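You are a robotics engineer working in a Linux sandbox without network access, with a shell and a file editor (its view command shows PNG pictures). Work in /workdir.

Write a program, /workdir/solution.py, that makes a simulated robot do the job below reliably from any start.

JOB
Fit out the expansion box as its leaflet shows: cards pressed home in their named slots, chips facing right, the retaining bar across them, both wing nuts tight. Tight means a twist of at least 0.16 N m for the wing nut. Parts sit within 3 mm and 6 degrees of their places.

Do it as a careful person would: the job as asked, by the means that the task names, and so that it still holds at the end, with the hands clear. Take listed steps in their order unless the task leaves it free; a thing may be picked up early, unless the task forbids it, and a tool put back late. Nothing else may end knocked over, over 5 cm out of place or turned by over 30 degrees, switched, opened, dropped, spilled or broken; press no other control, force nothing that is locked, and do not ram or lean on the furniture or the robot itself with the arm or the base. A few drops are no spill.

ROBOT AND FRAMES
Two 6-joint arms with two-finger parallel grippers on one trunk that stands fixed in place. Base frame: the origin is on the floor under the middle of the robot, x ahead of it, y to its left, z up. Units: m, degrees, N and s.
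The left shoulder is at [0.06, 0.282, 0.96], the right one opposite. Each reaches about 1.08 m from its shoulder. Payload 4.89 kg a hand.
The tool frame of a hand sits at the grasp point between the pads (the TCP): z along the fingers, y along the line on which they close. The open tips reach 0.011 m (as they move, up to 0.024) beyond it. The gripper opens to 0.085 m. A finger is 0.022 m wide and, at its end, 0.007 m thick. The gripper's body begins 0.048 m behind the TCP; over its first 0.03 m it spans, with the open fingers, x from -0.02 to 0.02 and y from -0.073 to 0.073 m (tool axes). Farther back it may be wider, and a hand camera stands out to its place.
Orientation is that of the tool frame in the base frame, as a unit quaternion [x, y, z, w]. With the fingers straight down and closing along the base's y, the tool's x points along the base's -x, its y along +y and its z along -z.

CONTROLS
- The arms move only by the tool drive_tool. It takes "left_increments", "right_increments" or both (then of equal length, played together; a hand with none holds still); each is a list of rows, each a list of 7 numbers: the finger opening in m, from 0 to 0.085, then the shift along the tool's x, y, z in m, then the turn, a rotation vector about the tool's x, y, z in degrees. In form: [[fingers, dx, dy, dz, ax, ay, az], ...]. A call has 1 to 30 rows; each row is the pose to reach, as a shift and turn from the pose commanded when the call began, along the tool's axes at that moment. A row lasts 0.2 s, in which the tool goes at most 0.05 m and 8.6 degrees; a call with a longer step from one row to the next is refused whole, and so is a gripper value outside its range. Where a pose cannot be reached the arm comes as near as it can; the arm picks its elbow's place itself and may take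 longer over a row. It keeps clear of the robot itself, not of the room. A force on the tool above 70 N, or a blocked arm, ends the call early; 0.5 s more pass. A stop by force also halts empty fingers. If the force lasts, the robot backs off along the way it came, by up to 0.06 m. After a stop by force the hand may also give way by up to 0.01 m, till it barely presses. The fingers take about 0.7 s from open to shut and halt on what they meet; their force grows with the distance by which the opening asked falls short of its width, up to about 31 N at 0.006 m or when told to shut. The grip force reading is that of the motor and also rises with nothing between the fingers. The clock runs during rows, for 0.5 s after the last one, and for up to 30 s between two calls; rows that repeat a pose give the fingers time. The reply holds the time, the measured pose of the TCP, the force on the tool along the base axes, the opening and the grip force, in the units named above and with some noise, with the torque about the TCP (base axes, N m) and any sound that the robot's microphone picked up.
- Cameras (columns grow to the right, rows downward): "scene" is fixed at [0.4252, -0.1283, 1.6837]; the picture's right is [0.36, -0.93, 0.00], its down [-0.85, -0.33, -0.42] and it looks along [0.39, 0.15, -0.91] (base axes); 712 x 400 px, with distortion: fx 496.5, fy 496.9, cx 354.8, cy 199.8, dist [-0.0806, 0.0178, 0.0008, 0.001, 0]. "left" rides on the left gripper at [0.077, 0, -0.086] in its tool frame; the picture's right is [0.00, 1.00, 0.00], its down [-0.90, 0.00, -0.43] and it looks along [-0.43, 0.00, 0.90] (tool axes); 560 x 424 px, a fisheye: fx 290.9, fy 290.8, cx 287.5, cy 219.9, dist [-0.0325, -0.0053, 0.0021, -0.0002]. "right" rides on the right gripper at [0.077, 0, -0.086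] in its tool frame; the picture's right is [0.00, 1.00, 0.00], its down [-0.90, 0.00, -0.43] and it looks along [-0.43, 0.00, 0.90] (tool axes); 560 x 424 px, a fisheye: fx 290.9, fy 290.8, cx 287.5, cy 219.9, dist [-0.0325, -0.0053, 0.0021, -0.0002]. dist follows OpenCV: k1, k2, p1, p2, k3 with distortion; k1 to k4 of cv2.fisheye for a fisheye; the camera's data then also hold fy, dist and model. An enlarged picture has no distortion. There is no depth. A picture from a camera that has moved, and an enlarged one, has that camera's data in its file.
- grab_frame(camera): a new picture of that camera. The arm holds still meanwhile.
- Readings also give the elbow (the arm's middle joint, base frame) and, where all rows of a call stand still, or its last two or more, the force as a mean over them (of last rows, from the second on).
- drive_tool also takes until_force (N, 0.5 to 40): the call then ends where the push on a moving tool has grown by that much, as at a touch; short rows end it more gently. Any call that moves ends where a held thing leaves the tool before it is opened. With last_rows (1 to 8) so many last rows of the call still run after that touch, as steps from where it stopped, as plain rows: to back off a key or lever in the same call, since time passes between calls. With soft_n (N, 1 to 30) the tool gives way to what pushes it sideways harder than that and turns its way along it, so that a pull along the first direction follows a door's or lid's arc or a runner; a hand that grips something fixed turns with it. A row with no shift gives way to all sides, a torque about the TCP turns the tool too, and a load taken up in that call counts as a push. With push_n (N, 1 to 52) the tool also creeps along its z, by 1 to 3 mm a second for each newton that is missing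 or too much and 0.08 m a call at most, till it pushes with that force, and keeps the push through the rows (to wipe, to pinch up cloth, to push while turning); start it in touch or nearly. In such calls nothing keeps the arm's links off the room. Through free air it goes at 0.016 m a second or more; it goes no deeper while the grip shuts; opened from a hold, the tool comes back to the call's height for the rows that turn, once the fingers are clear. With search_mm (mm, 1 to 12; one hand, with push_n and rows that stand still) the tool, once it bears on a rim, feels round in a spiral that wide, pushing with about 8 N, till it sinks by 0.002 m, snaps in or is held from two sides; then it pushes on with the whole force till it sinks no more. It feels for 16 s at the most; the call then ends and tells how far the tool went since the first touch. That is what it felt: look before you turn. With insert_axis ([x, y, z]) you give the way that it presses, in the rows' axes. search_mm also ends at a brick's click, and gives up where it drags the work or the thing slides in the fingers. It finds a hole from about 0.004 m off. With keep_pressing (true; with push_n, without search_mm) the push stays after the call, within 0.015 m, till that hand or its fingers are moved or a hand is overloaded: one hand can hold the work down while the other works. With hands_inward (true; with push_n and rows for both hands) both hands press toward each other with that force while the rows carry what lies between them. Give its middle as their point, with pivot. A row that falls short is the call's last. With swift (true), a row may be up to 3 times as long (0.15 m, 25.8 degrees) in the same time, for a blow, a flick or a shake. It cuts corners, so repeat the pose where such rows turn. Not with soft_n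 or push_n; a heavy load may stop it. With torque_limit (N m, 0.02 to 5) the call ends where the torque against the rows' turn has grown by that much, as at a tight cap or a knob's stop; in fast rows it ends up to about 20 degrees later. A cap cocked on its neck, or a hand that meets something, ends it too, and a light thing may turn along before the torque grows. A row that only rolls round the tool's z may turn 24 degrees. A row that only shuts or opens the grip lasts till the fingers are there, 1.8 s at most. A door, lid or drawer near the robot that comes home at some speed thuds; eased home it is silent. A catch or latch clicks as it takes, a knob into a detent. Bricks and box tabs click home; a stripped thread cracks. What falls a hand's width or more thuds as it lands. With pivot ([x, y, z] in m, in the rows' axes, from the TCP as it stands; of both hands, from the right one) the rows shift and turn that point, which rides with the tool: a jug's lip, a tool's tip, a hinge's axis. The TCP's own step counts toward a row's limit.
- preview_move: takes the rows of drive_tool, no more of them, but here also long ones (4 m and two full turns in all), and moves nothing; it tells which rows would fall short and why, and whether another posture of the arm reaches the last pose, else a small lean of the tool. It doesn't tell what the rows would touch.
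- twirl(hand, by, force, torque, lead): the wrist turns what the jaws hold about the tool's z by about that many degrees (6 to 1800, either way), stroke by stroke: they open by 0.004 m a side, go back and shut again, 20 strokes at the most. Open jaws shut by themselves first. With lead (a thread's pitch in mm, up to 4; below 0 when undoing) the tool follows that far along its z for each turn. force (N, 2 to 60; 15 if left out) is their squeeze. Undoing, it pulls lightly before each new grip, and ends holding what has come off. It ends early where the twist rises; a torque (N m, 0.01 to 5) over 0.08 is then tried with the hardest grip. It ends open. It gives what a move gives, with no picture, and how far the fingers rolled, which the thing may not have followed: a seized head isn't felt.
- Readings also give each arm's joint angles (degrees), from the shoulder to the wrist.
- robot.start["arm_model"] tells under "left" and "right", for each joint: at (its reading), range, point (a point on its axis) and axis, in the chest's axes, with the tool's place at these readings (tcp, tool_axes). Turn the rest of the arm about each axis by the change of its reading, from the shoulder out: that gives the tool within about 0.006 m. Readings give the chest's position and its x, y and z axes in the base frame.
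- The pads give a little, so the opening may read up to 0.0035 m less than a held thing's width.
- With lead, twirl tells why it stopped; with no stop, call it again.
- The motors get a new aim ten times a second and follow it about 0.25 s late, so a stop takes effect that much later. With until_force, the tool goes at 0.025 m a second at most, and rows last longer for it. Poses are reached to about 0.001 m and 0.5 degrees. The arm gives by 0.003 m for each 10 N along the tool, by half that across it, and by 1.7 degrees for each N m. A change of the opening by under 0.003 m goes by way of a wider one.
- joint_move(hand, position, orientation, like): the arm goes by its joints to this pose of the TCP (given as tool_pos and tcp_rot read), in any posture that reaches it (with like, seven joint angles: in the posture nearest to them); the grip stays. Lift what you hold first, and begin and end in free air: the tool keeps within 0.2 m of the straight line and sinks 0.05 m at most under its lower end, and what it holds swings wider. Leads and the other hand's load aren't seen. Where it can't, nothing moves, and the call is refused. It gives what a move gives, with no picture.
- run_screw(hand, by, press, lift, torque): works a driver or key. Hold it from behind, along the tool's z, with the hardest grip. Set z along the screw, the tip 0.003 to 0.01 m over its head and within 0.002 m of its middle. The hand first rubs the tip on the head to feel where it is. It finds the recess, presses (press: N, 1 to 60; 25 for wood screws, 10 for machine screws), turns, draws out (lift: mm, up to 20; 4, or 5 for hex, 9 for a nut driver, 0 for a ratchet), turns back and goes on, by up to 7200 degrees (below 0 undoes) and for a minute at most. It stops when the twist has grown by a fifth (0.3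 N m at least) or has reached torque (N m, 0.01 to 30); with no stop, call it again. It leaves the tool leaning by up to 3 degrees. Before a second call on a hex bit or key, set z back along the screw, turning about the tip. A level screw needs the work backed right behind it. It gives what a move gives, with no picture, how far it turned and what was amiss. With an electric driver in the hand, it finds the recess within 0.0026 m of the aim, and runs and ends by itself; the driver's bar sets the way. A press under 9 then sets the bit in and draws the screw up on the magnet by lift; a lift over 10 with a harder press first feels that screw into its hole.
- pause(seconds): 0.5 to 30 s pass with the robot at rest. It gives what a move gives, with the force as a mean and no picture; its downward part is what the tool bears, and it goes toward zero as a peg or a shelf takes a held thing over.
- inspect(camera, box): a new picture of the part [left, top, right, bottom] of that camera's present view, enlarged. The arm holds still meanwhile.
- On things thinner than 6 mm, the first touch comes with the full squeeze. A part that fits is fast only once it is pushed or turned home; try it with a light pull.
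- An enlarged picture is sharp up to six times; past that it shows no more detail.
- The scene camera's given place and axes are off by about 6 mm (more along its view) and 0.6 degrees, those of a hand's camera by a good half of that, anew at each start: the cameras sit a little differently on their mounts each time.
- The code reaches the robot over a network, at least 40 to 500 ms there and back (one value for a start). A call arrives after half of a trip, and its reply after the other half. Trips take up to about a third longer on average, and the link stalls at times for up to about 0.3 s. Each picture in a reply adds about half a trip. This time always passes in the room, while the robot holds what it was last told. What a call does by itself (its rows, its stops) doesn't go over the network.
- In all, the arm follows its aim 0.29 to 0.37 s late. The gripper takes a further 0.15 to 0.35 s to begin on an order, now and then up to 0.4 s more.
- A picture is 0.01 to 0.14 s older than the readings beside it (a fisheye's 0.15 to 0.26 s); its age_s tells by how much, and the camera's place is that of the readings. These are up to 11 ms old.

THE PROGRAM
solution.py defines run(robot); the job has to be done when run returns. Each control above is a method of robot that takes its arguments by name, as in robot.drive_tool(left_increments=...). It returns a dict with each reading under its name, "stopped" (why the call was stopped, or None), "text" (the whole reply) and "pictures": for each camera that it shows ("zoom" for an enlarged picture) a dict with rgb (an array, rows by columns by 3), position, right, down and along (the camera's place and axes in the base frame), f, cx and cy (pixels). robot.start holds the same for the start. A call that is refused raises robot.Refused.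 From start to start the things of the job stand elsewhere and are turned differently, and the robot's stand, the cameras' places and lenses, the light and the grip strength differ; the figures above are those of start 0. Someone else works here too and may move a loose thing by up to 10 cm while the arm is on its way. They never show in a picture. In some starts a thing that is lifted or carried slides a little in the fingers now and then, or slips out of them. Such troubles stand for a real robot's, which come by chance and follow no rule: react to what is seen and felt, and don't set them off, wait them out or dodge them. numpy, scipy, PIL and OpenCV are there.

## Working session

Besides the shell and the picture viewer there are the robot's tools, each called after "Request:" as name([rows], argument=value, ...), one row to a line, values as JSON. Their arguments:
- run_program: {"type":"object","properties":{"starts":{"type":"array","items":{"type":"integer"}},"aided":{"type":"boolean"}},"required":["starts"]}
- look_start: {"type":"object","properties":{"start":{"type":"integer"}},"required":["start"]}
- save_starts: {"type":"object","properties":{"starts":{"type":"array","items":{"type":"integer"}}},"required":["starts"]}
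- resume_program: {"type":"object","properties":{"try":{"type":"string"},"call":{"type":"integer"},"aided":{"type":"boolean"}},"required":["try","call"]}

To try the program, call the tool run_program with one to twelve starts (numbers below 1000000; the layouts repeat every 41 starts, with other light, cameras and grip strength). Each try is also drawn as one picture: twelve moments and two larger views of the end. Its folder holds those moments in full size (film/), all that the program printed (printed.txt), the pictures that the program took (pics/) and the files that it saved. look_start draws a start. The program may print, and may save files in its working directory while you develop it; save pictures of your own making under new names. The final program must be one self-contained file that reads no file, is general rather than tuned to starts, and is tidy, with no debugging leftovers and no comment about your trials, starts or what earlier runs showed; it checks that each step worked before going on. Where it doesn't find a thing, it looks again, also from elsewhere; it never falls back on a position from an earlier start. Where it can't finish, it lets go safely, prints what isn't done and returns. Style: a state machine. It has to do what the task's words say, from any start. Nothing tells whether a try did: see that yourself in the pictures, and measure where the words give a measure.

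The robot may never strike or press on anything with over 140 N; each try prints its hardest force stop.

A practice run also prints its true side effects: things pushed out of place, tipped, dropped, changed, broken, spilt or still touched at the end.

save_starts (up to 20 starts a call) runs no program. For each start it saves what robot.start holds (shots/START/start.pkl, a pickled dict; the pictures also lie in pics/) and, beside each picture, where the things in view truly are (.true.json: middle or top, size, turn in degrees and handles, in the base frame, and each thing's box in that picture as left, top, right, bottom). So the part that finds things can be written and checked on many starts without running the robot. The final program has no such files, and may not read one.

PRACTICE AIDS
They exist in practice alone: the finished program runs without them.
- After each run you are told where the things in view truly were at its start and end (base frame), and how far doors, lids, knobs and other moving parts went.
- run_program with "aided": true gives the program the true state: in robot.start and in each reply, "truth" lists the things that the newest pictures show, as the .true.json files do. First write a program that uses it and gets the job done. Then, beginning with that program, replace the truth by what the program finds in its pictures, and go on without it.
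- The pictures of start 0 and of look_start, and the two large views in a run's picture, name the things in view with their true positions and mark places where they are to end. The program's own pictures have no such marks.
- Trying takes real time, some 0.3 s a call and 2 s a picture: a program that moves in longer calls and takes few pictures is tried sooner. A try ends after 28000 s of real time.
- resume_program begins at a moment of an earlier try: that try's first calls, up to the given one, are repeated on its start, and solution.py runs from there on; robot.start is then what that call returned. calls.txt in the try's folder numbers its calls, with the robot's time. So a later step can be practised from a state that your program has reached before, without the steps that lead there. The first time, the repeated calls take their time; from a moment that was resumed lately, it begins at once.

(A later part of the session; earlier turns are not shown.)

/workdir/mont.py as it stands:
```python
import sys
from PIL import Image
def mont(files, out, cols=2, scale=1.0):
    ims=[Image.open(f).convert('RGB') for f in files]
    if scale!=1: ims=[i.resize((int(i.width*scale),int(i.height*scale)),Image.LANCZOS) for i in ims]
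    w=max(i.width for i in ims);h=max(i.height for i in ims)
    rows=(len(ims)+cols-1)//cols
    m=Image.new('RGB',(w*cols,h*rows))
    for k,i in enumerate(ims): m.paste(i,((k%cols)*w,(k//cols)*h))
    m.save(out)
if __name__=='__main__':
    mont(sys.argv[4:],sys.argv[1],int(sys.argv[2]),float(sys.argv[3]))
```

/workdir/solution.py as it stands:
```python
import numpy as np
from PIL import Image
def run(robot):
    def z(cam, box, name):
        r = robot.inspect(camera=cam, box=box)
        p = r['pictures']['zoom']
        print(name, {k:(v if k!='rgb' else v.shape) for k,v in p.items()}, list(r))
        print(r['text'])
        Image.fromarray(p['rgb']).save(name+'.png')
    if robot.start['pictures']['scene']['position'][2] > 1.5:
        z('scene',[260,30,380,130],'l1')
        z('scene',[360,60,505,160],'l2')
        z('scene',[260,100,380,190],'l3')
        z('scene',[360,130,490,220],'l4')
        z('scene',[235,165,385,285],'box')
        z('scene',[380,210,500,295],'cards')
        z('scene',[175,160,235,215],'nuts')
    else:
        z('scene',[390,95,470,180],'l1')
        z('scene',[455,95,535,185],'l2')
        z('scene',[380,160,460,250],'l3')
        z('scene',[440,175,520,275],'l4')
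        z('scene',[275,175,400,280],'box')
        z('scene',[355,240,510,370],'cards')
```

View /workdir/view/a.png

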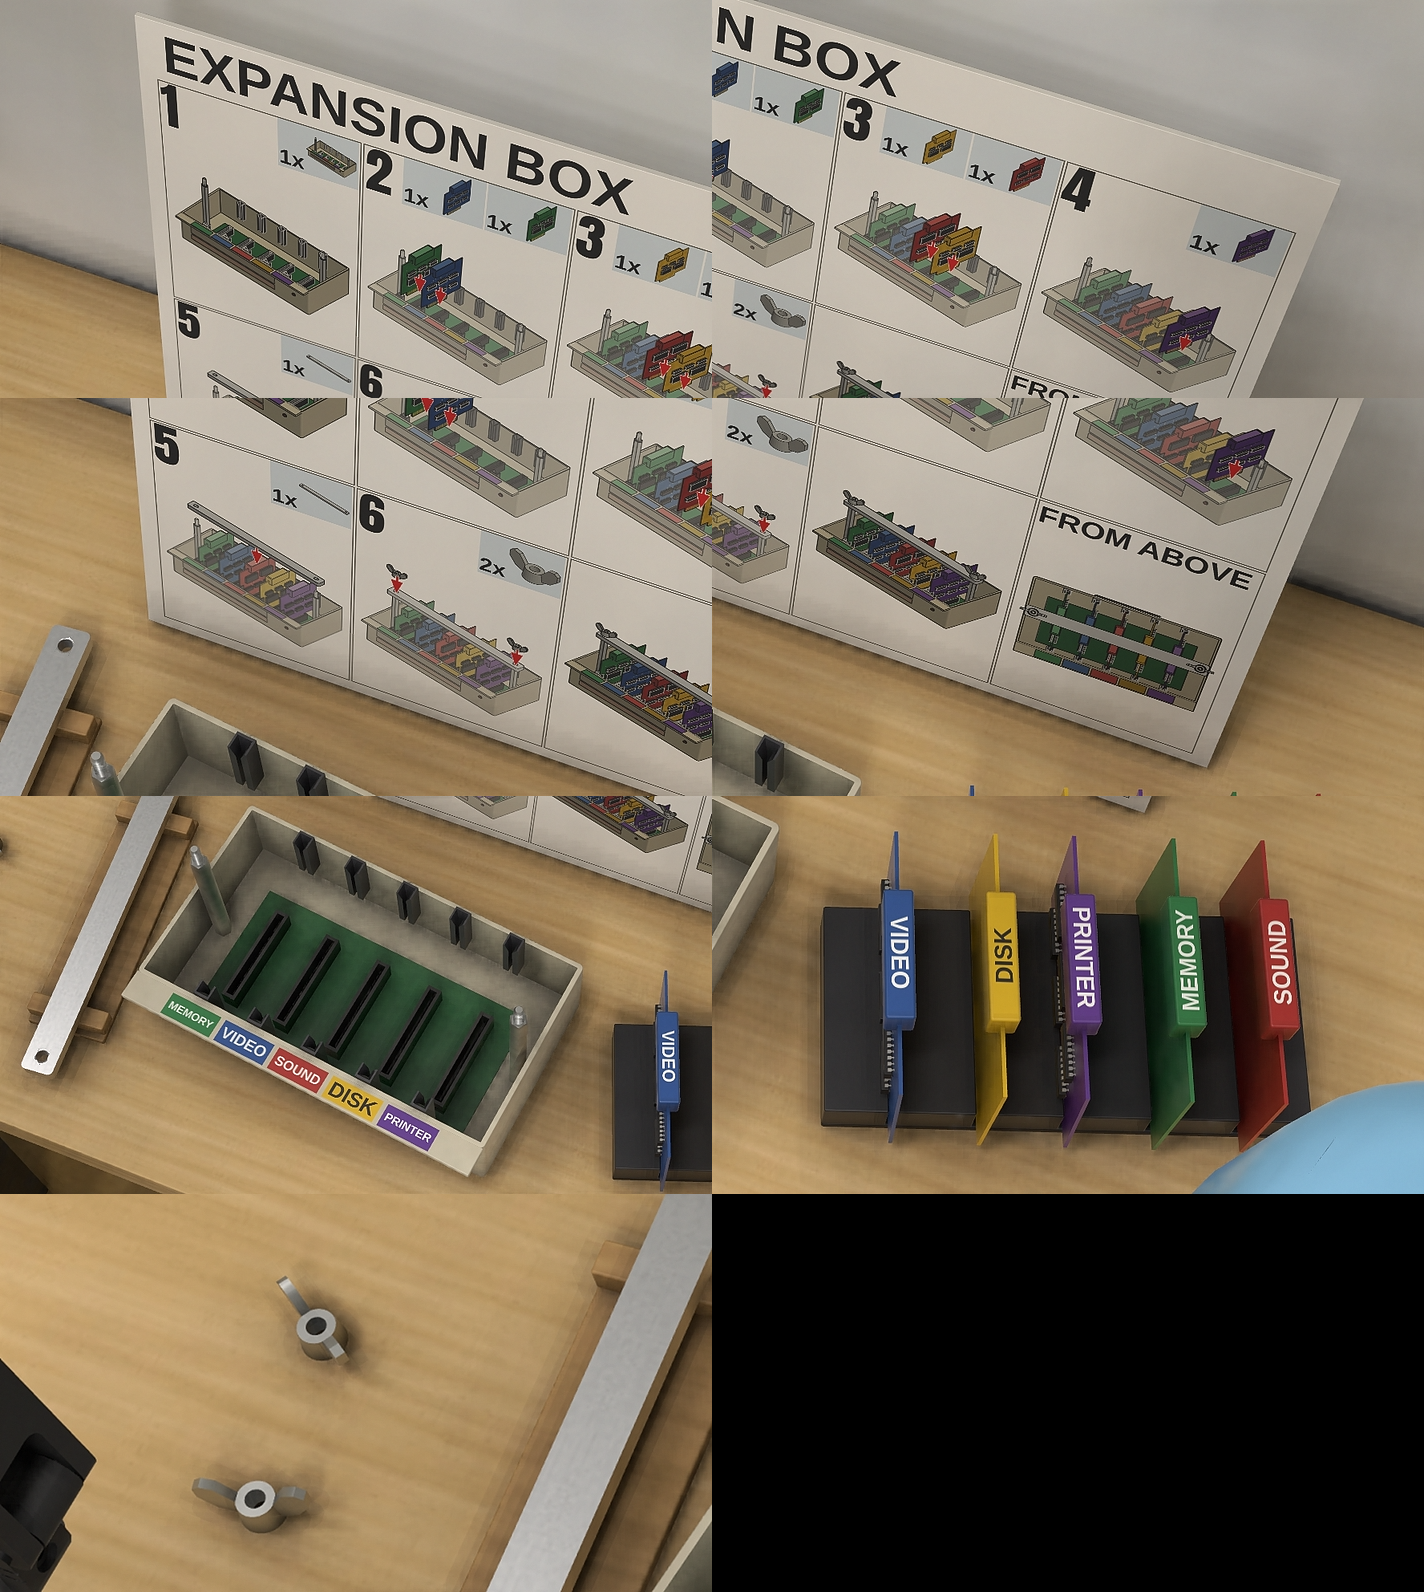

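View /workdir/view/b.png

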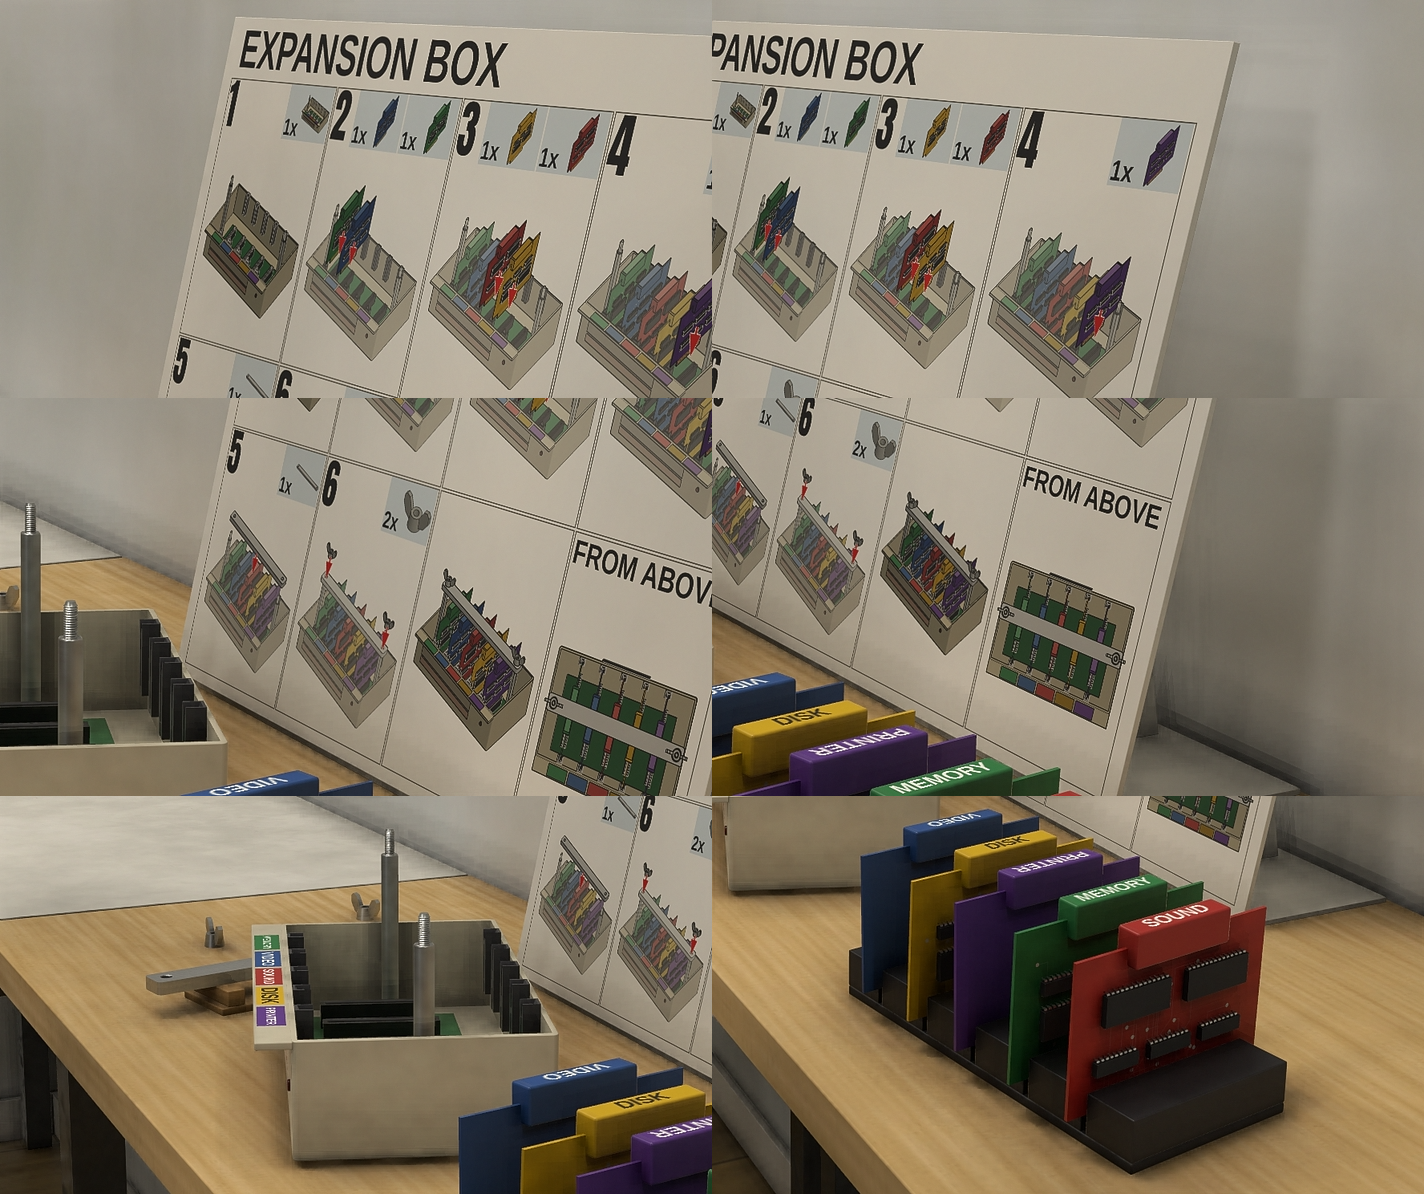

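```bash
cd /workdir; python3 - <<'E'
import json,pickle,numpy as np
seen=set()
for s in range(40):
    for c in ['scene','left','right']:
        for t in json.load(open(f'shots/{s}/pics/000_{c}.true.json'))['things']:
            k=(t['name'],tuple(t['size']),tuple(t['foot_top_z']),t['tilt'])
            if k not in seen:
                seen.add(k); print(s,t)
for s in [1,6,13,22]:
    d=pickle.load(open(f'shots/{s}/start.pkl','rb'))
    print(s,d['left_tcp_rot'],d['right_tcp_rot'],d['left_joint angles'],d['right_joint angles'])
    print({k:v for k,v in d['pictures']['left'].items() if k!='rgb'}, d['pictures']['left']['rgb'].shape)
    print({k:v for k,v in d['pictures']['right'].items() if k!='rgb'})
print(d['arm_model']['left'])
print()
for s in range(40):
    d=pickle.load(open(f'shots/{s}/start.pkl','rb'))
    p=d['pictures']
    print(s,[(p[c]['f'],p[c]['model'],p[c]['rgb'].shape[:2]) for c in ('scene','left','right')])
E
```

```text
0 {'name': 'expansion box', 'centre': [0.739, 0.086, 0.8], 'size': [0.23, 0.143, 0.119], 'yaw': -97.0, 'tilt': 0, 'foot_top_z': [0.74, 0.859], 'box': [239, 167, 379, 280]}
0 {'name': 'retaining bar', 'centre': [0.744, 0.257, 0.759], 'size': [0.228, 0.02, 0.008], 'yaw': 5.0, 'tilt': 0, 'foot_top_z': [0.755, 0.763], 'box': [209, 151, 260, 251]}
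0 {'name': 'memory card', 'centre': [0.787, -0.206, 0.788], 'size': [0.012, 0.11, 0.086], 'yaw': -70.0, 'tilt': 2, 'foot_top_z': [0.745, 0.831], 'box': [455, 219, 470, 286]}
0 {'name': 'video card', 'centre': [0.75, -0.103, 0.788], 'size': [0.012, 0.11, 0.086], 'yaw': 110.0, 'tilt': 2, 'foot_top_z': [0.745, 0.831], 'box': [400, 218, 408, 285]}
0 {'name': 'sound card', 'centre': [0.799, -0.24, 0.788], 'size': [0.012, 0.11, 0.086], 'yaw': -70.0, 'tilt': 2, 'foot_top_z': [0.745, 0.831], 'box': [473, 219, 490, 286]}
0 {'name': 'disk card', 'centre': [0.763, -0.139, 0.788], 'size': [0.012, 0.11, 0.086], 'yaw': -70.0, 'tilt': 2, 'foot_top_z': [0.745, 0.831], 'box': [419, 219, 431, 285]}
0 {'name': 'printer card', 'centre': [0.774, -0.17, 0.788], 'size': [0.012, 0.11, 0.086], 'yaw': 110.0, 'tilt': 2, 'foot_top_z': [0.745, 0.831], 'box': [436, 219, 448, 286]}
0 {'name': 'wing nut', 'centre': [0.706, 0.346, 0.748], 'size': [0.033, 0.013, 0.017], 'yaw': -75.0, 'tilt': 0, 'foot_top_z': [0.74, 0.757], 'box': [183, 199, 198, 207]}
0 {'name': 'bar rest', 'centre': [0.744, 0.257, 0.747], 'size': [0.05, 0.16, 0.015], 'yaw': -85.0, 'tilt': 0, 'foot_top_z': [0.74, 0.755], 'box': [211, 166, 262, 240]}
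0 {'name': 'card holder', 'centre': [0.775, -0.171, 0.752], 'size': [0.2, 0.09, 0.024], 'yaw': -70.0, 'tilt': 0, 'foot_top_z': [0.74, 0.764], 'box': [387, 234, 492, 283]}
1 {'name': 'microswitch', 'centre': [0.633, -0.69, 0.745], 'size': [0.018, 0.036, 0.01], 'yaw': 70.0, 'tilt': 0, 'foot_top_z': [0.74, 0.75], 'box': [532, 373, 547, 389]}
2 {'name': 'expansion box leaflet', 'centre': [0.931, 0.0, 0.889], 'size': [0.42, 0.105, 0.298], 'yaw': -90.0, 'tilt': 0, 'foot_top_z': [0.74, 1.038], 'box': [239, 48, 473, 185]}
6 {'name': 'stick shaft', 'centre': [-0.04, -0.957, 0.788], 'size': [0.018, 0.018, 0.08], 'yaw': -135.0, 'tilt': 0, 'foot_top_z': [0.748, 0.828], 'box': [448, 95, 454, 111]}
6 {'name': 'gate plate', 'centre': [-0.068, -0.929, 0.761], 'size': [0.108, 0.03, 0.006], 'yaw': -135.0, 'tilt': 0, 'foot_top_z': [0.758, 0.764], 'box': [452, 105, 467, 121]}
6 {'name': 'parts rest', 'centre': [-0.055, -0.942, 0.749], 'size': [0.124, 0.08, 0.019], 'yaw': -135.0, 'tilt': 0, 'foot_top_z': [0.74, 0.759], 'box': [441, 105, 468, 126]}
15 {'name': 'folded club t-shirt', 'centre': [0.721, 0.11, 0.771], 'size': [0.215, 0.244, 0.021], 'yaw': -134.0, 'tilt': 0, 'foot_top_z': [0.759, 0.783]}
17 {'name': 'folded club t-shirt', 'centre': [0.726, 0.11, 0.75], 'size': [0.215, 0.244, 0.021], 'yaw': -136.0, 'tilt': 0, 'foot_top_z': [0.738, 0.762], 'box': [123, 147, 174, 158]}
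1 [0.0, 1.0, 0.0, 0.0] [0.0, 1.0, 0.0, 0.0] [16.4, 20.6, 0.0, 82.8, 103.5, 90.0, 16.4] [-11.9, 5.7, 0.0, 99.5, 105.3, 90.0, -11.9]
{'position': array([0.5517, 0.1134, 1.1112]), 'right': array([-1.1e-03,  1.0e+00, -6.0e-04]), 'down': array([0.9027, 0.0013, 0.4304]), 'along': array([ 4.304e-01, -1.000e-04, -9.027e-01]), 'f': 290.9, 'cx': 287.5, 'cy': 219.9, 'fy': 290.8, 'dist': array([-0.0325, -0.0053,  0.0021, -0.0002]), 'model': 'fisheye', 'age_s': 0.196} (424, 560, 3)
{'position': array([ 0.5211, -0.3954,  1.1248]), 'right': array([-8.e-04,  1.e+00, -4.e-04]), 'down': array([9.027e-01, 9.000e-04, 4.303e-01]), 'along': array([ 0.4303, -0.    , -0.9027]), 'f': 290.9, 'cx': 287.5, 'cy': 219.9, 'fy': 290.8, 'dist': array([-0.0325, -0.0053,  0.0021, -0.0002]), 'model': 'fisheye', 'age_s': 0.217}
6 [0.0, 1.0, 0.0, 0.0] [0.0, 1.0, 0.0, 0.0] [39.5, 20.5, 0.0, 77.5, 98.0, 90.0, 39.5] [-88.5, 3.0, 0.0, 99.2, 102.3, 90.0, -88.5]
{'position': array([ 0.3896, -0.0895,  1.1484]), 'right': array([ 4.e-04,  1.e+00, -9.e-04]), 'down': array([ 0.9027, -0.    ,  0.4302]), 'along': array([ 4.302e-01, -9.000e-04, -9.027e-01]), 'f': 290.9, 'cx': 287.5, 'cy': 219.9, 'fy': 290.8, 'dist': array([-0.0325, -0.0053,  0.0021, -0.0002]), 'model': 'fisheye', 'age_s': 0.229} (424, 560, 3)
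{'position': array([ 0.1306, -0.9227,  1.1464]), 'right': array([ 5.e-04,  1.e+00, -5.e-04]), 'down': array([ 9.027e-01, -2.000e-04,  4.302e-01]), 'along': array([ 4.302e-01, -7.000e-04, -9.027e-01]), 'f': 290.9, 'cx': 287.5, 'cy': 219.9, 'fy': 290.8, 'dist': array([-0.0325, -0.0053,  0.0021, -0.0002]), 'model': 'fisheye', 'age_s': 0.189}
13 [0.0, 1.0, 0.0, 0.0] [0.0, 1.0, 0.0, 0.0] [-33.3, -24.2, 0.0, 127.6, 103.3, 90.0, -33.3] [29.0, 23.0, 0.0, 81.3, 104.3, 90.0, 29.0]
{'position': array([0.3121, 0.4772, 1.1019]), 'right': array([0.e+00, 1.e+00, 3.e-04]), 'down': array([ 9.028e-01, -1.000e-04,  4.301e-01]), 'along': array([ 4.301e-01,  2.000e-04, -9.028e-01]), 'f': 290.9, 'cx': 287.5, 'cy': 219.9, 'fy': 290.8, 'dist': array([-0.0325, -0.0053,  0.0021, -0.0002]), 'model': 'fisheye', 'age_s': 0.232} (424, 560, 3)
{'position': array([0.4822, 0.0107, 1.0998]), 'right': array([-2.e-04,  1.e+00,  3.e-04]), 'down': array([0.9027, 0.    , 0.4302]), 'along': array([ 4.302e-01,  4.000e-04, -9.027e-01]), 'f': 290.9, 'cx': 287.5, 'cy': 219.9, 'fy': 290.8, 'dist': array([-0.0325, -0.0053,  0.0021, -0.0002]), 'model': 'fisheye', 'age_s': 0.168}
22 [0.0, 1.0, 0.0, 0.0] [0.0, 1.0, 0.0, 0.0] [-74.1, -7.9, 0.0, 119.8, 112.0, 90.0, -74.1] [29.6, 22.5, 0.0, 75.2, 97.7, 90.0, 29.6]
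{'position': array([0.2243, 0.7729, 1.0789]), 'right': array([1.e-04, 1.e+00, 5.e-04]), 'down': array([ 9.027e-01, -3.000e-04,  4.303e-01]), 'along': array([ 4.303e-01,  4.000e-04, -9.027e-01]), 'f': 290.9, 'cx': 287.5, 'cy': 219.9, 'fy': 290.8, 'dist': array([-0.0325, -0.0053,  0.0021, -0.0002]), 'model': 'fisheye', 'age_s': 0.2} (424, 560, 3)
{'position': array([0.4843, 0.018 , 1.1452]), 'right': array([-2.e-04,  1.e+00,  7.e-04]), 'down': array([ 9.026e-01, -1.000e-04,  4.306e-01]), 'along': array([ 4.306e-01,  7.000e-04, -9.026e-01]), 'f': 290.9, 'cx': 287.5, 'cy': 219.9, 'fy': 290.8, 'dist': array([-0.0325, -0.0053,  0.0021, -0.0002]), 'model': 'fisheye', 'age_s': 0.239}
{'at': [-74.1, -7.85, 0.0, 119.83, 111.98, 90.0, -74.1], 'range': [[-170.0, 170.0], [-95.0, 112.0], [0.0, 0.0], [2.0, 164.0], [-66.0, 273.0], [-170.0, 170.0], [-175.0, 175.0]], 'point': [[0.06, 0.42, 0.0], [0.1927, 0.3822, 0.0], [0.1927, 0.3822, 0.0], [0.0508, 0.3622, 0.421], [0.1504, 0.7118, 0.2743], [0.2726, 0.677, 0.2743], [0.3, 0.7732, 0.1743]], 'axis': [[0.0, 0.0, -1.0], [-0.9617, 0.274, 0.0], [0.0, 0.0, 0.0], [-0.9617, 0.274, 0.0], [0.9617, -0.274, 0.0], [0.274, 0.9617, -0.0001], [0.0, 0.0001, 1.0]], 'slides': [False, False, False, False, False, False, False], 'tcp': [0.3, 0.7732, 0.0322], 'tool_axes': [[-1.0, 0.0001, 0.0], [0.0001, 1.0, -0.0001], [0.0, -0.0001, -1.0]]}

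0 [(496.5, 'radial', (400, 712)), (290.9, 'fisheye', (424, 560)), (290.9, 'fisheye', (424, 560))]
1 [(414.6, 'radial', (400, 712)), (290.9, 'fisheye', (424, 560)), (290.9, 'fisheye', (424, 560))]
2 [(496.5, 'radial', (400, 712)), (290.9, 'fisheye', (424, 560)), (290.9, 'fisheye', (424, 560))]
3 [(365.9, 'radial', (400, 712)), (290.9, 'fisheye', (424, 560)), (290.9, 'fisheye', (424, 560))]
4 [(456.5, 'radial', (400, 712)), (290.9, 'fisheye', (424, 560)), (290.9, 'fisheye', (424, 560))]
5 [(496.5, 'radial', (400, 712)), (290.9, 'fisheye', (424, 560)), (290.9, 'fisheye', (424, 560))]
6 [(352.9, 'radial', (400, 712)), (290.9, 'fisheye', (424, 560)), (290.9, 'fisheye', (424, 560))]
7 [(496.5, 'radial', (400, 712)), (290.9, 'fisheye', (424, 560)), (290.9, 'fisheye', (424, 560))]
8 [(496.5, 'radial', (400, 712)), (290.9, 'fisheye', (424, 560)), (290.9, 'fisheye', (424, 560))]
9 [(496.5, 'radial', (400, 712)), (290.9, 'fisheye', (424, 560)), (290.9, 'fisheye', (424, 560))]
10 [(496.5, 'radial', (400, 712)), (290.9, 'fisheye', (424, 560)), (290.9, 'fisheye', (424, 560))]
11 [(496.5, 'radial', (400, 712)), (290.9, 'fisheye', (424, 560)), (290.9, 'fisheye', (424, 560))]
12 [(496.5, 'radial', (400, 712)), (290.9, 'fisheye', (424, 560)), (290.9, 'fisheye', (424, 560))]
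13 [(496.5, 'radial', (400, 712)), (290.9, 'fisheye', (424, 560)), (290.9, 'fisheye', (424, 560))]
14 [(496.5, 'radial', (400, 712)), (290.9, 'fisheye', (424, 560)), (290.9, 'fisheye', (424, 560))]
15 [(496.5, 'radial', (400, 712)), (290.9, 'fisheye', (424, 560)), (290.9, 'fisheye', (424, 560))]
16 [(496.5, 'radial', (400, 712)), (290.9, 'fisheye', (424, 560)), (290.9, 'fisheye', (424, 560))]
17 [(496.5, 'radial', (400, 712)), (290.9, 'fisheye', (424, 560)), (290.9, 'fisheye', (424, 560))]
18 [(496.5, 'radial', (400, 712)), (290.9, 'fisheye', (424, 560)), (290.9, 'fisheye', (424, 560))]
19 [(457.9, 'radial', (400, 712)), (290.9, 'fisheye', (424, 560)), (290.9, 'fisheye', (424, 560))]
20 [(496.5, 'radial', (400, 712)), (290.9, 'fisheye', (424, 560)), (290.9, 'fisheye', (424, 560))]
21 [(496.5, 'radial', (400, 712)), (290.9, 'fisheye', (424, 560)), (290.9, 'fisheye', (424, 560))]
22 [(446.8, 'radial', (400, 712)), (290.9, 'fisheye', (424, 560)), (290.9, 'fisheye', (424, 560))]
23 [(496.5, 'radial', (400, 712)), (290.9, 'fisheye', (424, 560)), (290.9, 'fisheye', (424, 560))]
24 [(441.4, 'radial', (400, 712)), (290.9, 'fisheye', (424, 560)), (290.9, 'fisheye', (424, 560))]
25 [(496.5, 'radial', (400, 712)), (290.9, 'fisheye', (424, 560)), (290.9, 'fisheye', (424, 560))]
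26 [(496.5, 'radial', (400, 712)), (290.9, 'fisheye', (424, 560)), (290.9, 'fisheye', (424, 560))]
27 [(457.4, 'radial', (400, 712)), (290.9, 'fisheye', (424, 560)), (290.9, 'fisheye', (424, 560))]
28 [(496.5, 'radial', (400, 712)), (290.9, 'fisheye', (424, 560)), (290.9, 'fisheye', (424, 560))]
29 [(496.5, 'radial', (400, 712)), (290.9, 'fisheye', (424, 560)), (290.9, 'fisheye', (424, 560))]
30 [(392.6, 'radial', (400, 712)), (290.9, 'fisheye', (424, 560)), (290.9, 'fisheye', (424, 560))]
31 [(496.5, 'radial', (400, 712)), (290.9, 'fisheye', (424, 560)), (290.9, 'fisheye', (424, 560))]
32 [(496.5, 'radial', (400, 712)), (290.9, 'fisheye', (424, 560)), (290.9, 'fisheye', (424, 560))]
33 [(376.9, 'radial', (400, 712)), (290.9, 'fisheye', (424, 560)), (290.9, 'fisheye', (424, 560))]
34 [(458.2, 'radial', (400, 712)), (290.9, 'fisheye', (424, 560)), (290.9, 'fisheye', (424, 560))]
35 [(416.8, 'radial', (400, 712)), (290.9, 'fisheye', (424, 560)), (290.9, 'fisheye', (424, 560))]
36 [(496.5, 'radial', (400, 712)), (290.9, 'fisheye', (424, 560)), (290.9, 'fisheye', (424, 560))]
37 [(496.5, 'radial', (400, 712)), (290.9, 'fisheye', (424, 560)), (290.9, 'fisheye', (424, 560))]
38 [(496.5, 'radial', (400, 712)), (290.9, 'fisheye', (424, 560)), (290.9, 'fisheye', (424, 560))]
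39 [(496.5, 'radial', (400, 712)), (290.9, 'fisheye', (424, 560)), (290.9, 'fisheye', (424, 560))]
```

```bash
mkdir -p /workdir/dev; cd /workdir/dev; cat > x_lib.py <<'E'
import numpy as np, pickle, cv2
from scipy.spatial.transform import Rotation as Rot
np.set_printoptions(precision=4, suppress=True, linewidth=160)
def Rz(a):
    return Rot.from_euler('z', a, degrees=True).as_matrix()
DOWN = np.diag([-1., 1., -1.])
def down(yaw, lean=0., side=0.):
    "yaw: heading of the tool's -x; lean>0 tips the fingers toward -x (away from the camera)"
    return Rz(yaw) @ DOWN @ Rot.from_euler('yx', [-lean, side], degrees=True).as_matrix()
LOG=[]
class Hand:
    def __init__(s, robot, name):
        s.robot, s.name = robot, name
        s.read(robot.start); s.grip = s.width
    def read(s, r):
        n = s.name
        if n+'_tool_pos' not in r: return
        s.p = np.array(r[n+'_tool_pos']); s.R = Rot.from_quat(r[n+'_tcp_rot']).as_matrix()
        s.F = np.array(r[n+'_contact_force']); s.M = np.array(r[n+'_moment'])
        s.width = r[n+'_grip_width']; s.gf = r[n+'_gripper_force']; s.q = np.array(r[n+'_joint angles'])
        s.t = r['time_s']; s.last = r
    def drive(s, rows, **kw):
        r = s.robot.drive_tool(**{s.name+'_increments': [[float(x) for x in row] for row in rows]}, **kw)
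        s.read(r); return r
    def move(s, p, R=None, grip=None, step=0.04, turn=8., hold=0, **kw):
        if R is None: R = s.R
        if grip is not None: s.grip = grip
        s.grip=min(s.grip,0.085)
        while True:
            d = s.R.T @ (np.array(p)-s.p); w = Rot.from_matrix(s.R.T @ R).as_rotvec(degrees=True)
            n = int(max(1, np.ceil(np.linalg.norm(d)/step), np.ceil(np.linalg.norm(w)/turn)))
            m = min(n, 30-hold)
            rows = [[s.grip, *(d*k/n), *(w*k/n)] for k in range(1, m+1)]
            r = s.drive(rows+[rows[-1]]*hold, **kw)
            if m == n or r['stopped']: return r
    def fingers(s, g, n=1):
        s.grip = g
        return s.drive([[g,0,0,0,0,0,0]]*n)
    def say(s, tag=''):
        e = Rot.from_matrix(s.R@DOWN.T).as_euler('zyx',degrees=True)
        print(f"{tag} t={s.t:.1f} p={s.p} ypr={np.round(e,2)} F={s.F} M={s.M} w={s.width} gf={s.gf} stop={s.last['stopped']}")
    def rec(s, pic, tag):
        LOG.append(dict(tag=tag, hand=s.name, p=s.p.copy(), R=s.R.copy(), pic=pic, width=s.width))
        return pic
    def frame(s, tag=''):
        r = s.robot.grab_frame(camera=s.name); s.read(r)
        return s.rec(r['pictures'][s.name], tag)
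    def zoom(s, box, tag=''):
        r = s.robot.inspect(camera=s.name, box=[int(b) for b in box]); s.read(r)
        return s.rec(r['pictures']['zoom'], tag)
    def zoom_at(s, P, k, tag=''):
        c = s.R.T @ (np.array(P)-s.p) - np.array([0.077,0,-0.086])
        v = np.array([[0,1,0],[-0.9026,0,-0.4305],[-0.4305,0,0.9026]]) @ c
        r = np.hypot(v[0], v[1]); th = np.arctan2(r, v[2]); td = th*(1-0.0325*th**2-0.0053*th**4)
        u = 287.5+290.9*td*v[0]/max(r,1e-9); w = 219.9+290.8*td*v[1]/max(r,1e-9)
        a, b = 280/k, 212/k
        u = np.clip(u, a, 560-a); w = np.clip(w, b, 424-b)
        return s.zoom([u-a, w-b, u+a, w+b], tag)
    def look(s, P, dist, yaw, lean=-25.5):
        R = down(yaw, lean)
        p = np.array(P) - R @ (np.array([0.077,0,-0.086]) + dist*np.array([-0.4305,0,0.9026]))
        return s.move(p, R, hold=2)
def scene_zoom(robot, P, k, tag=''):
    c = robot.start['pictures']['scene'] if 'scene' in robot.start['pictures'] else robot.grab_frame(camera='scene')['pictures']['scene']
    v = np.array([c['right'], c['down'], c['along']]) @ (np.array(P)-c['position'])
    x = v[:2]/v[2]; r2 = x@x; x = x*(1+c['dist'][0]*r2+c['dist'][1]*r2*r2)
    u, w = c['cx']+c['f']*x[0], c['cy']+c['f']*x[1]
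    a, b = 356/k, 200/k
    u = np.clip(u, a, 712-a); w = np.clip(w, b, 400-b)
    pic = robot.inspect(camera='scene', box=[int(u-a), int(w-b), int(u+a), int(w+b)])['pictures']['zoom']
    LOG.append(dict(tag=tag, hand='scene', pic=pic))
    return pic
def truth(r):
    T = {}
    for t in r['truth'] if isinstance(r['truth'], list) else r['truth']['things']:
        T.setdefault(t['name'], []).append(t)
    return T
def dump():
    pickle.dump(LOG, open('log.pkl', 'wb'))
E
cat > e1.py <<'E'
def run(robot):
    print(type(robot.start['truth']))
    L, R = Hand(robot,'left'), Hand(robot,'right')
    try:
        B = np.array([0.739,0.086,0.78])
        r=L.move([0.5,0.5,1.05]); print(r['text']); print(list(r), list(r['pictures']))
        for yaw,lean,d in [(-7,-20,0.30),(-7,0,0.28),(60,0,0.28),(-80,0,0.28),(173,0,0.28),(-7,20,0.3)]:
            R.look(B,d,yaw,lean); R.say('look'); print(R.q)
            R.frame('f'); 
            R.zoom_at(B,2.0,'box')
            for sx in (-1,1):
                R.zoom_at(B+Rz(-97)@[sx*0.1,0.005,0.06],5,'post')
                R.zoom_at(B+Rz(-97)@[sx*0.05,0.0,0.0],3.5,'half')
            if yaw==173: 
                robot.grab_frame(camera='scene'); R.move(R.p+[0,0,0.03],down(80))
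        print(R.last['text'])
    finally: dump()
E
cat x_lib.py e1.py > ../solution.py
```

```text
(no output)
```

Request:
run_program(starts=[0], aided=true)

```text
start 0: the program ran to its end; ended at 37 s after 45 calls; force stops 0; side effects: none; picture: runs/005_start0/film.png
truly, at the start (base frame, m): expansion box middle [0.739, 0.086, 0.8], turned -97.0 degrees; retaining bar middle [0.744, 0.257, 0.759], turned 5.0 degrees; memory card middle [0.787, -0.206, 0.788], turned -70.0 degrees; video card middle [0.75, -0.103, 0.788], turned 110.0 degrees; sound card middle [0.799, -0.24, 0.788], turned -70.0 degrees; disk card middle [0.763, -0.139, 0.788], turned -70.0 degrees; printer card middle [0.774, -0.17, 0.788], turned 110.0 degrees; wing nut middle [0.706, 0.346, 0.748], turned -75.0 degrees; wing nut middle [0.763, 0.357, 0.748], turned 61.0 degrees; bar rest middle [0.744, 0.257, 0.747], turned -85.0 degrees; card holder middle [0.775, -0.171, 0.752], turned -70.0 degrees
truly, at the end (base frame, m): expansion box middle [0.739, 0.086, 0.8], turned -97.0 degrees; retaining bar middle [0.744, 0.257, 0.759], turned 5.0 degrees; memory card middle [0.787, -0.206, 0.788], turned -70.0 degrees; video card middle [0.75, -0.103, 0.788], turned 110.0 degrees; sound card middle [0.799, -0.24, 0.788], turned -70.0 degrees; disk card middle [0.763, -0.139, 0.788], turned -70.0 degrees; printer card middle [0.774, -0.17, 0.788], turned 110.0 degrees; wing nut middle [0.706, 0.346, 0.748], turned -75.0 degrees; wing nut middle [0.763, 0.357, 0.748], turned 61.0 degrees; bar rest middle [0.744, 0.257, 0.747], turned -85.0 degrees; expansion box leaflet middle [0.937, 0.031, 0.889], turned -90.0 degrees; folded club t-shirt middle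 [0.482, 0.688, 0.771], turned -89.0 degrees; folded club t-shirt middle [0.485, 0.692, 0.75], turned -91.0 degrees; card holder middle [0.775, -0.171, 0.752], turned -70.0 degrees
]
left joints allow a turn about the tool's z of: [140.0, -200.0]
chest position: [0.0001, -0.0, 0.9599]
chest axes: [[1.0, 0.0001, 0.0], [-0.0001, 1.0, 0.0], [0.0, 0.0, 1.0]]
['stopped', 'text', 'time_s', 'left_tool_pos', 'left_tcp_rot', 'left_contact_force', 'left_moment', 'left_grip_width', 'left_gripper_force', 'left_joint angles', 'left_elbow', 'right_tool_pos', 'right_tcp_rot', 'right_contact_force', 'right_moment', 'right_grip_width', 'right_gripper_force', 'right_joint angles', 'right_elbow', "left joints allow a turn about the tool's z of", 'chest position', 'chest axes', 'truth', 'pictures'] []
look t=4.9 p=[0.7276 0.0517 0.9842] ypr=[-6.6  17.62  2.19] F=[-0.4 -0.3  0.7] M=[ 0.03  0.03 -0.01] w=0.0852 gf=0.0 stop=None
[23.2 68.2  0.   3.4 56.2 81.2 28.2]
look t=9.1 p=[0.6952 0.0906 0.9446] ypr=[-6.88  0.01 -0.11] F=[-0.7  0.3  0.5] M=[ 0.01  0.01 -0.04] w=0.0852 gf=0.1 stop=None
[29.4 48.1  0.  50.3 98.3 90.1 36.3]
look t=14.4 p=[0.7168 0.0486 0.9472] ypr=[60.    0.16  0.04] F=[-0.1 -0.4  0.2] M=[ 0.   -0.02  0.01] w=0.0852 gf=0.1 stop=None
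[ 25.9  46.6   0.   52.6  99.2  89.9 -34.1]
look t=21.6 p=[0.7318 0.1289 0.9473] ypr=[-80.18  -0.09  -0.07] F=[ 0.2 -0.2  0.4] M=[ 0.   -0.04 -0.02] w=0.0852 gf=0.1 stop=None
[ 30.4  59.2   0.   29.   88.3  90.1 110.5]
look t=26.5 p=[0.7651 0.0969 0.9468] ypr=[-147.95    0.21    0.3 ] F=[-0.3 -0.2 -0.1] M=[ 0.   -0.03  0.  ] w=0.0852 gf=0.0 stop=None
[ 27.3  61.2   0.   25.3  86.5  89.6 175.3]
look t=35.0 p=[0.6275 0.0996 0.9357] ypr=[ -7.51 -20.18  -2.27] F=[-0.4  0.4 -0.4] M=[-0.02 -0.04  0.  ] w=0.0852 gf=0.1 stop=None
[ 36.7  36.4   0.   78.5 130.1 103.6  42. ]
time_s: 35.0
left_tool_pos: [0.4995, 0.5002, 1.0508]
left_tcp_rot: [0.0, 1.0, 0.0, 0.0]
left_contact_force: [-0.3, 0.1, -0.1]
left_mean force: [-0.14, 0.05, 0.18]
left_moment: [0.01, 0.01, 0.01]
left_grip_width: 0.0851
left_gripper_force: 0.1
left_joint angles: [-27.8, -7.5, 0.0, 110.6, 103.1, 90.0, -27.8]
left_elbow: [0.016, 0.3879, 1.3783]
right_tool_pos: [0.6275, 0.0996, 0.9357]
right_tcp_rot: [0.061, 0.982, -0.008, 0.176]
right_contact_force: [-0.4, 0.4, -0.4]
right_mean force: [0.09, 0.14, 0.05]
right_moment: [-0.02, -0.04, 0.0]
right_grip_width: 0.0852
right_gripper_force: 0.1
right_joint angles: [36.7, 36.4, 0.0, 78.5, 130.1, 103.6, 42.0]
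right_elbow: [0.258, -0.2637, 1.3021]
right joints allow a turn about the tool's z of: [130.0, -210.0]
chest position: [0.0001, -0.0, 0.9599]
chest axes: [[1.0, 0.0, 0.0], [0.0, 1.0, 0.0], [0.0, 0.0, 1.0]]
```

```bash
cd /workdir; ls runs/005_start0/pics | grep png | tr '\n' ' '; cat runs/005_start0/pics/004_zoom.json; P=runs/005_start0/pics; python3 mont.py view/a.png 3 1 $(ls $P/*.png | sed -n '4,15p')
```

```text
000_left.png 000_right.png 000_scene.png 003_right.png 005_zoom.png 006_zoom.png 007_zoom.png 008_zoom.png 009_zoom.png 011_right.png 012_zoom.png 013_zoom.png 014_zoom.png 016_zoom.png 017_zoom.png 019_right.png 020_zoom.png 021_zoom.png 022_zoom.png 024_zoom.png 025_zoom.png 028_right.png 029_zoom.png 030_zoom.png 031_zoom.png 032_zoom.png 033_zoom.png 035_right.png 037_zoom.png 038_zoom.png 039_zoom.png 040_zoom.png 041_zoom.png 042_scene.png 046_right.png 047_zoom.png 048_zoom.png 049_zoom.png 050_zoom.png 051_zoom.png cat: runs/005_start0/pics/004_zoom.json: No such file or directory
```

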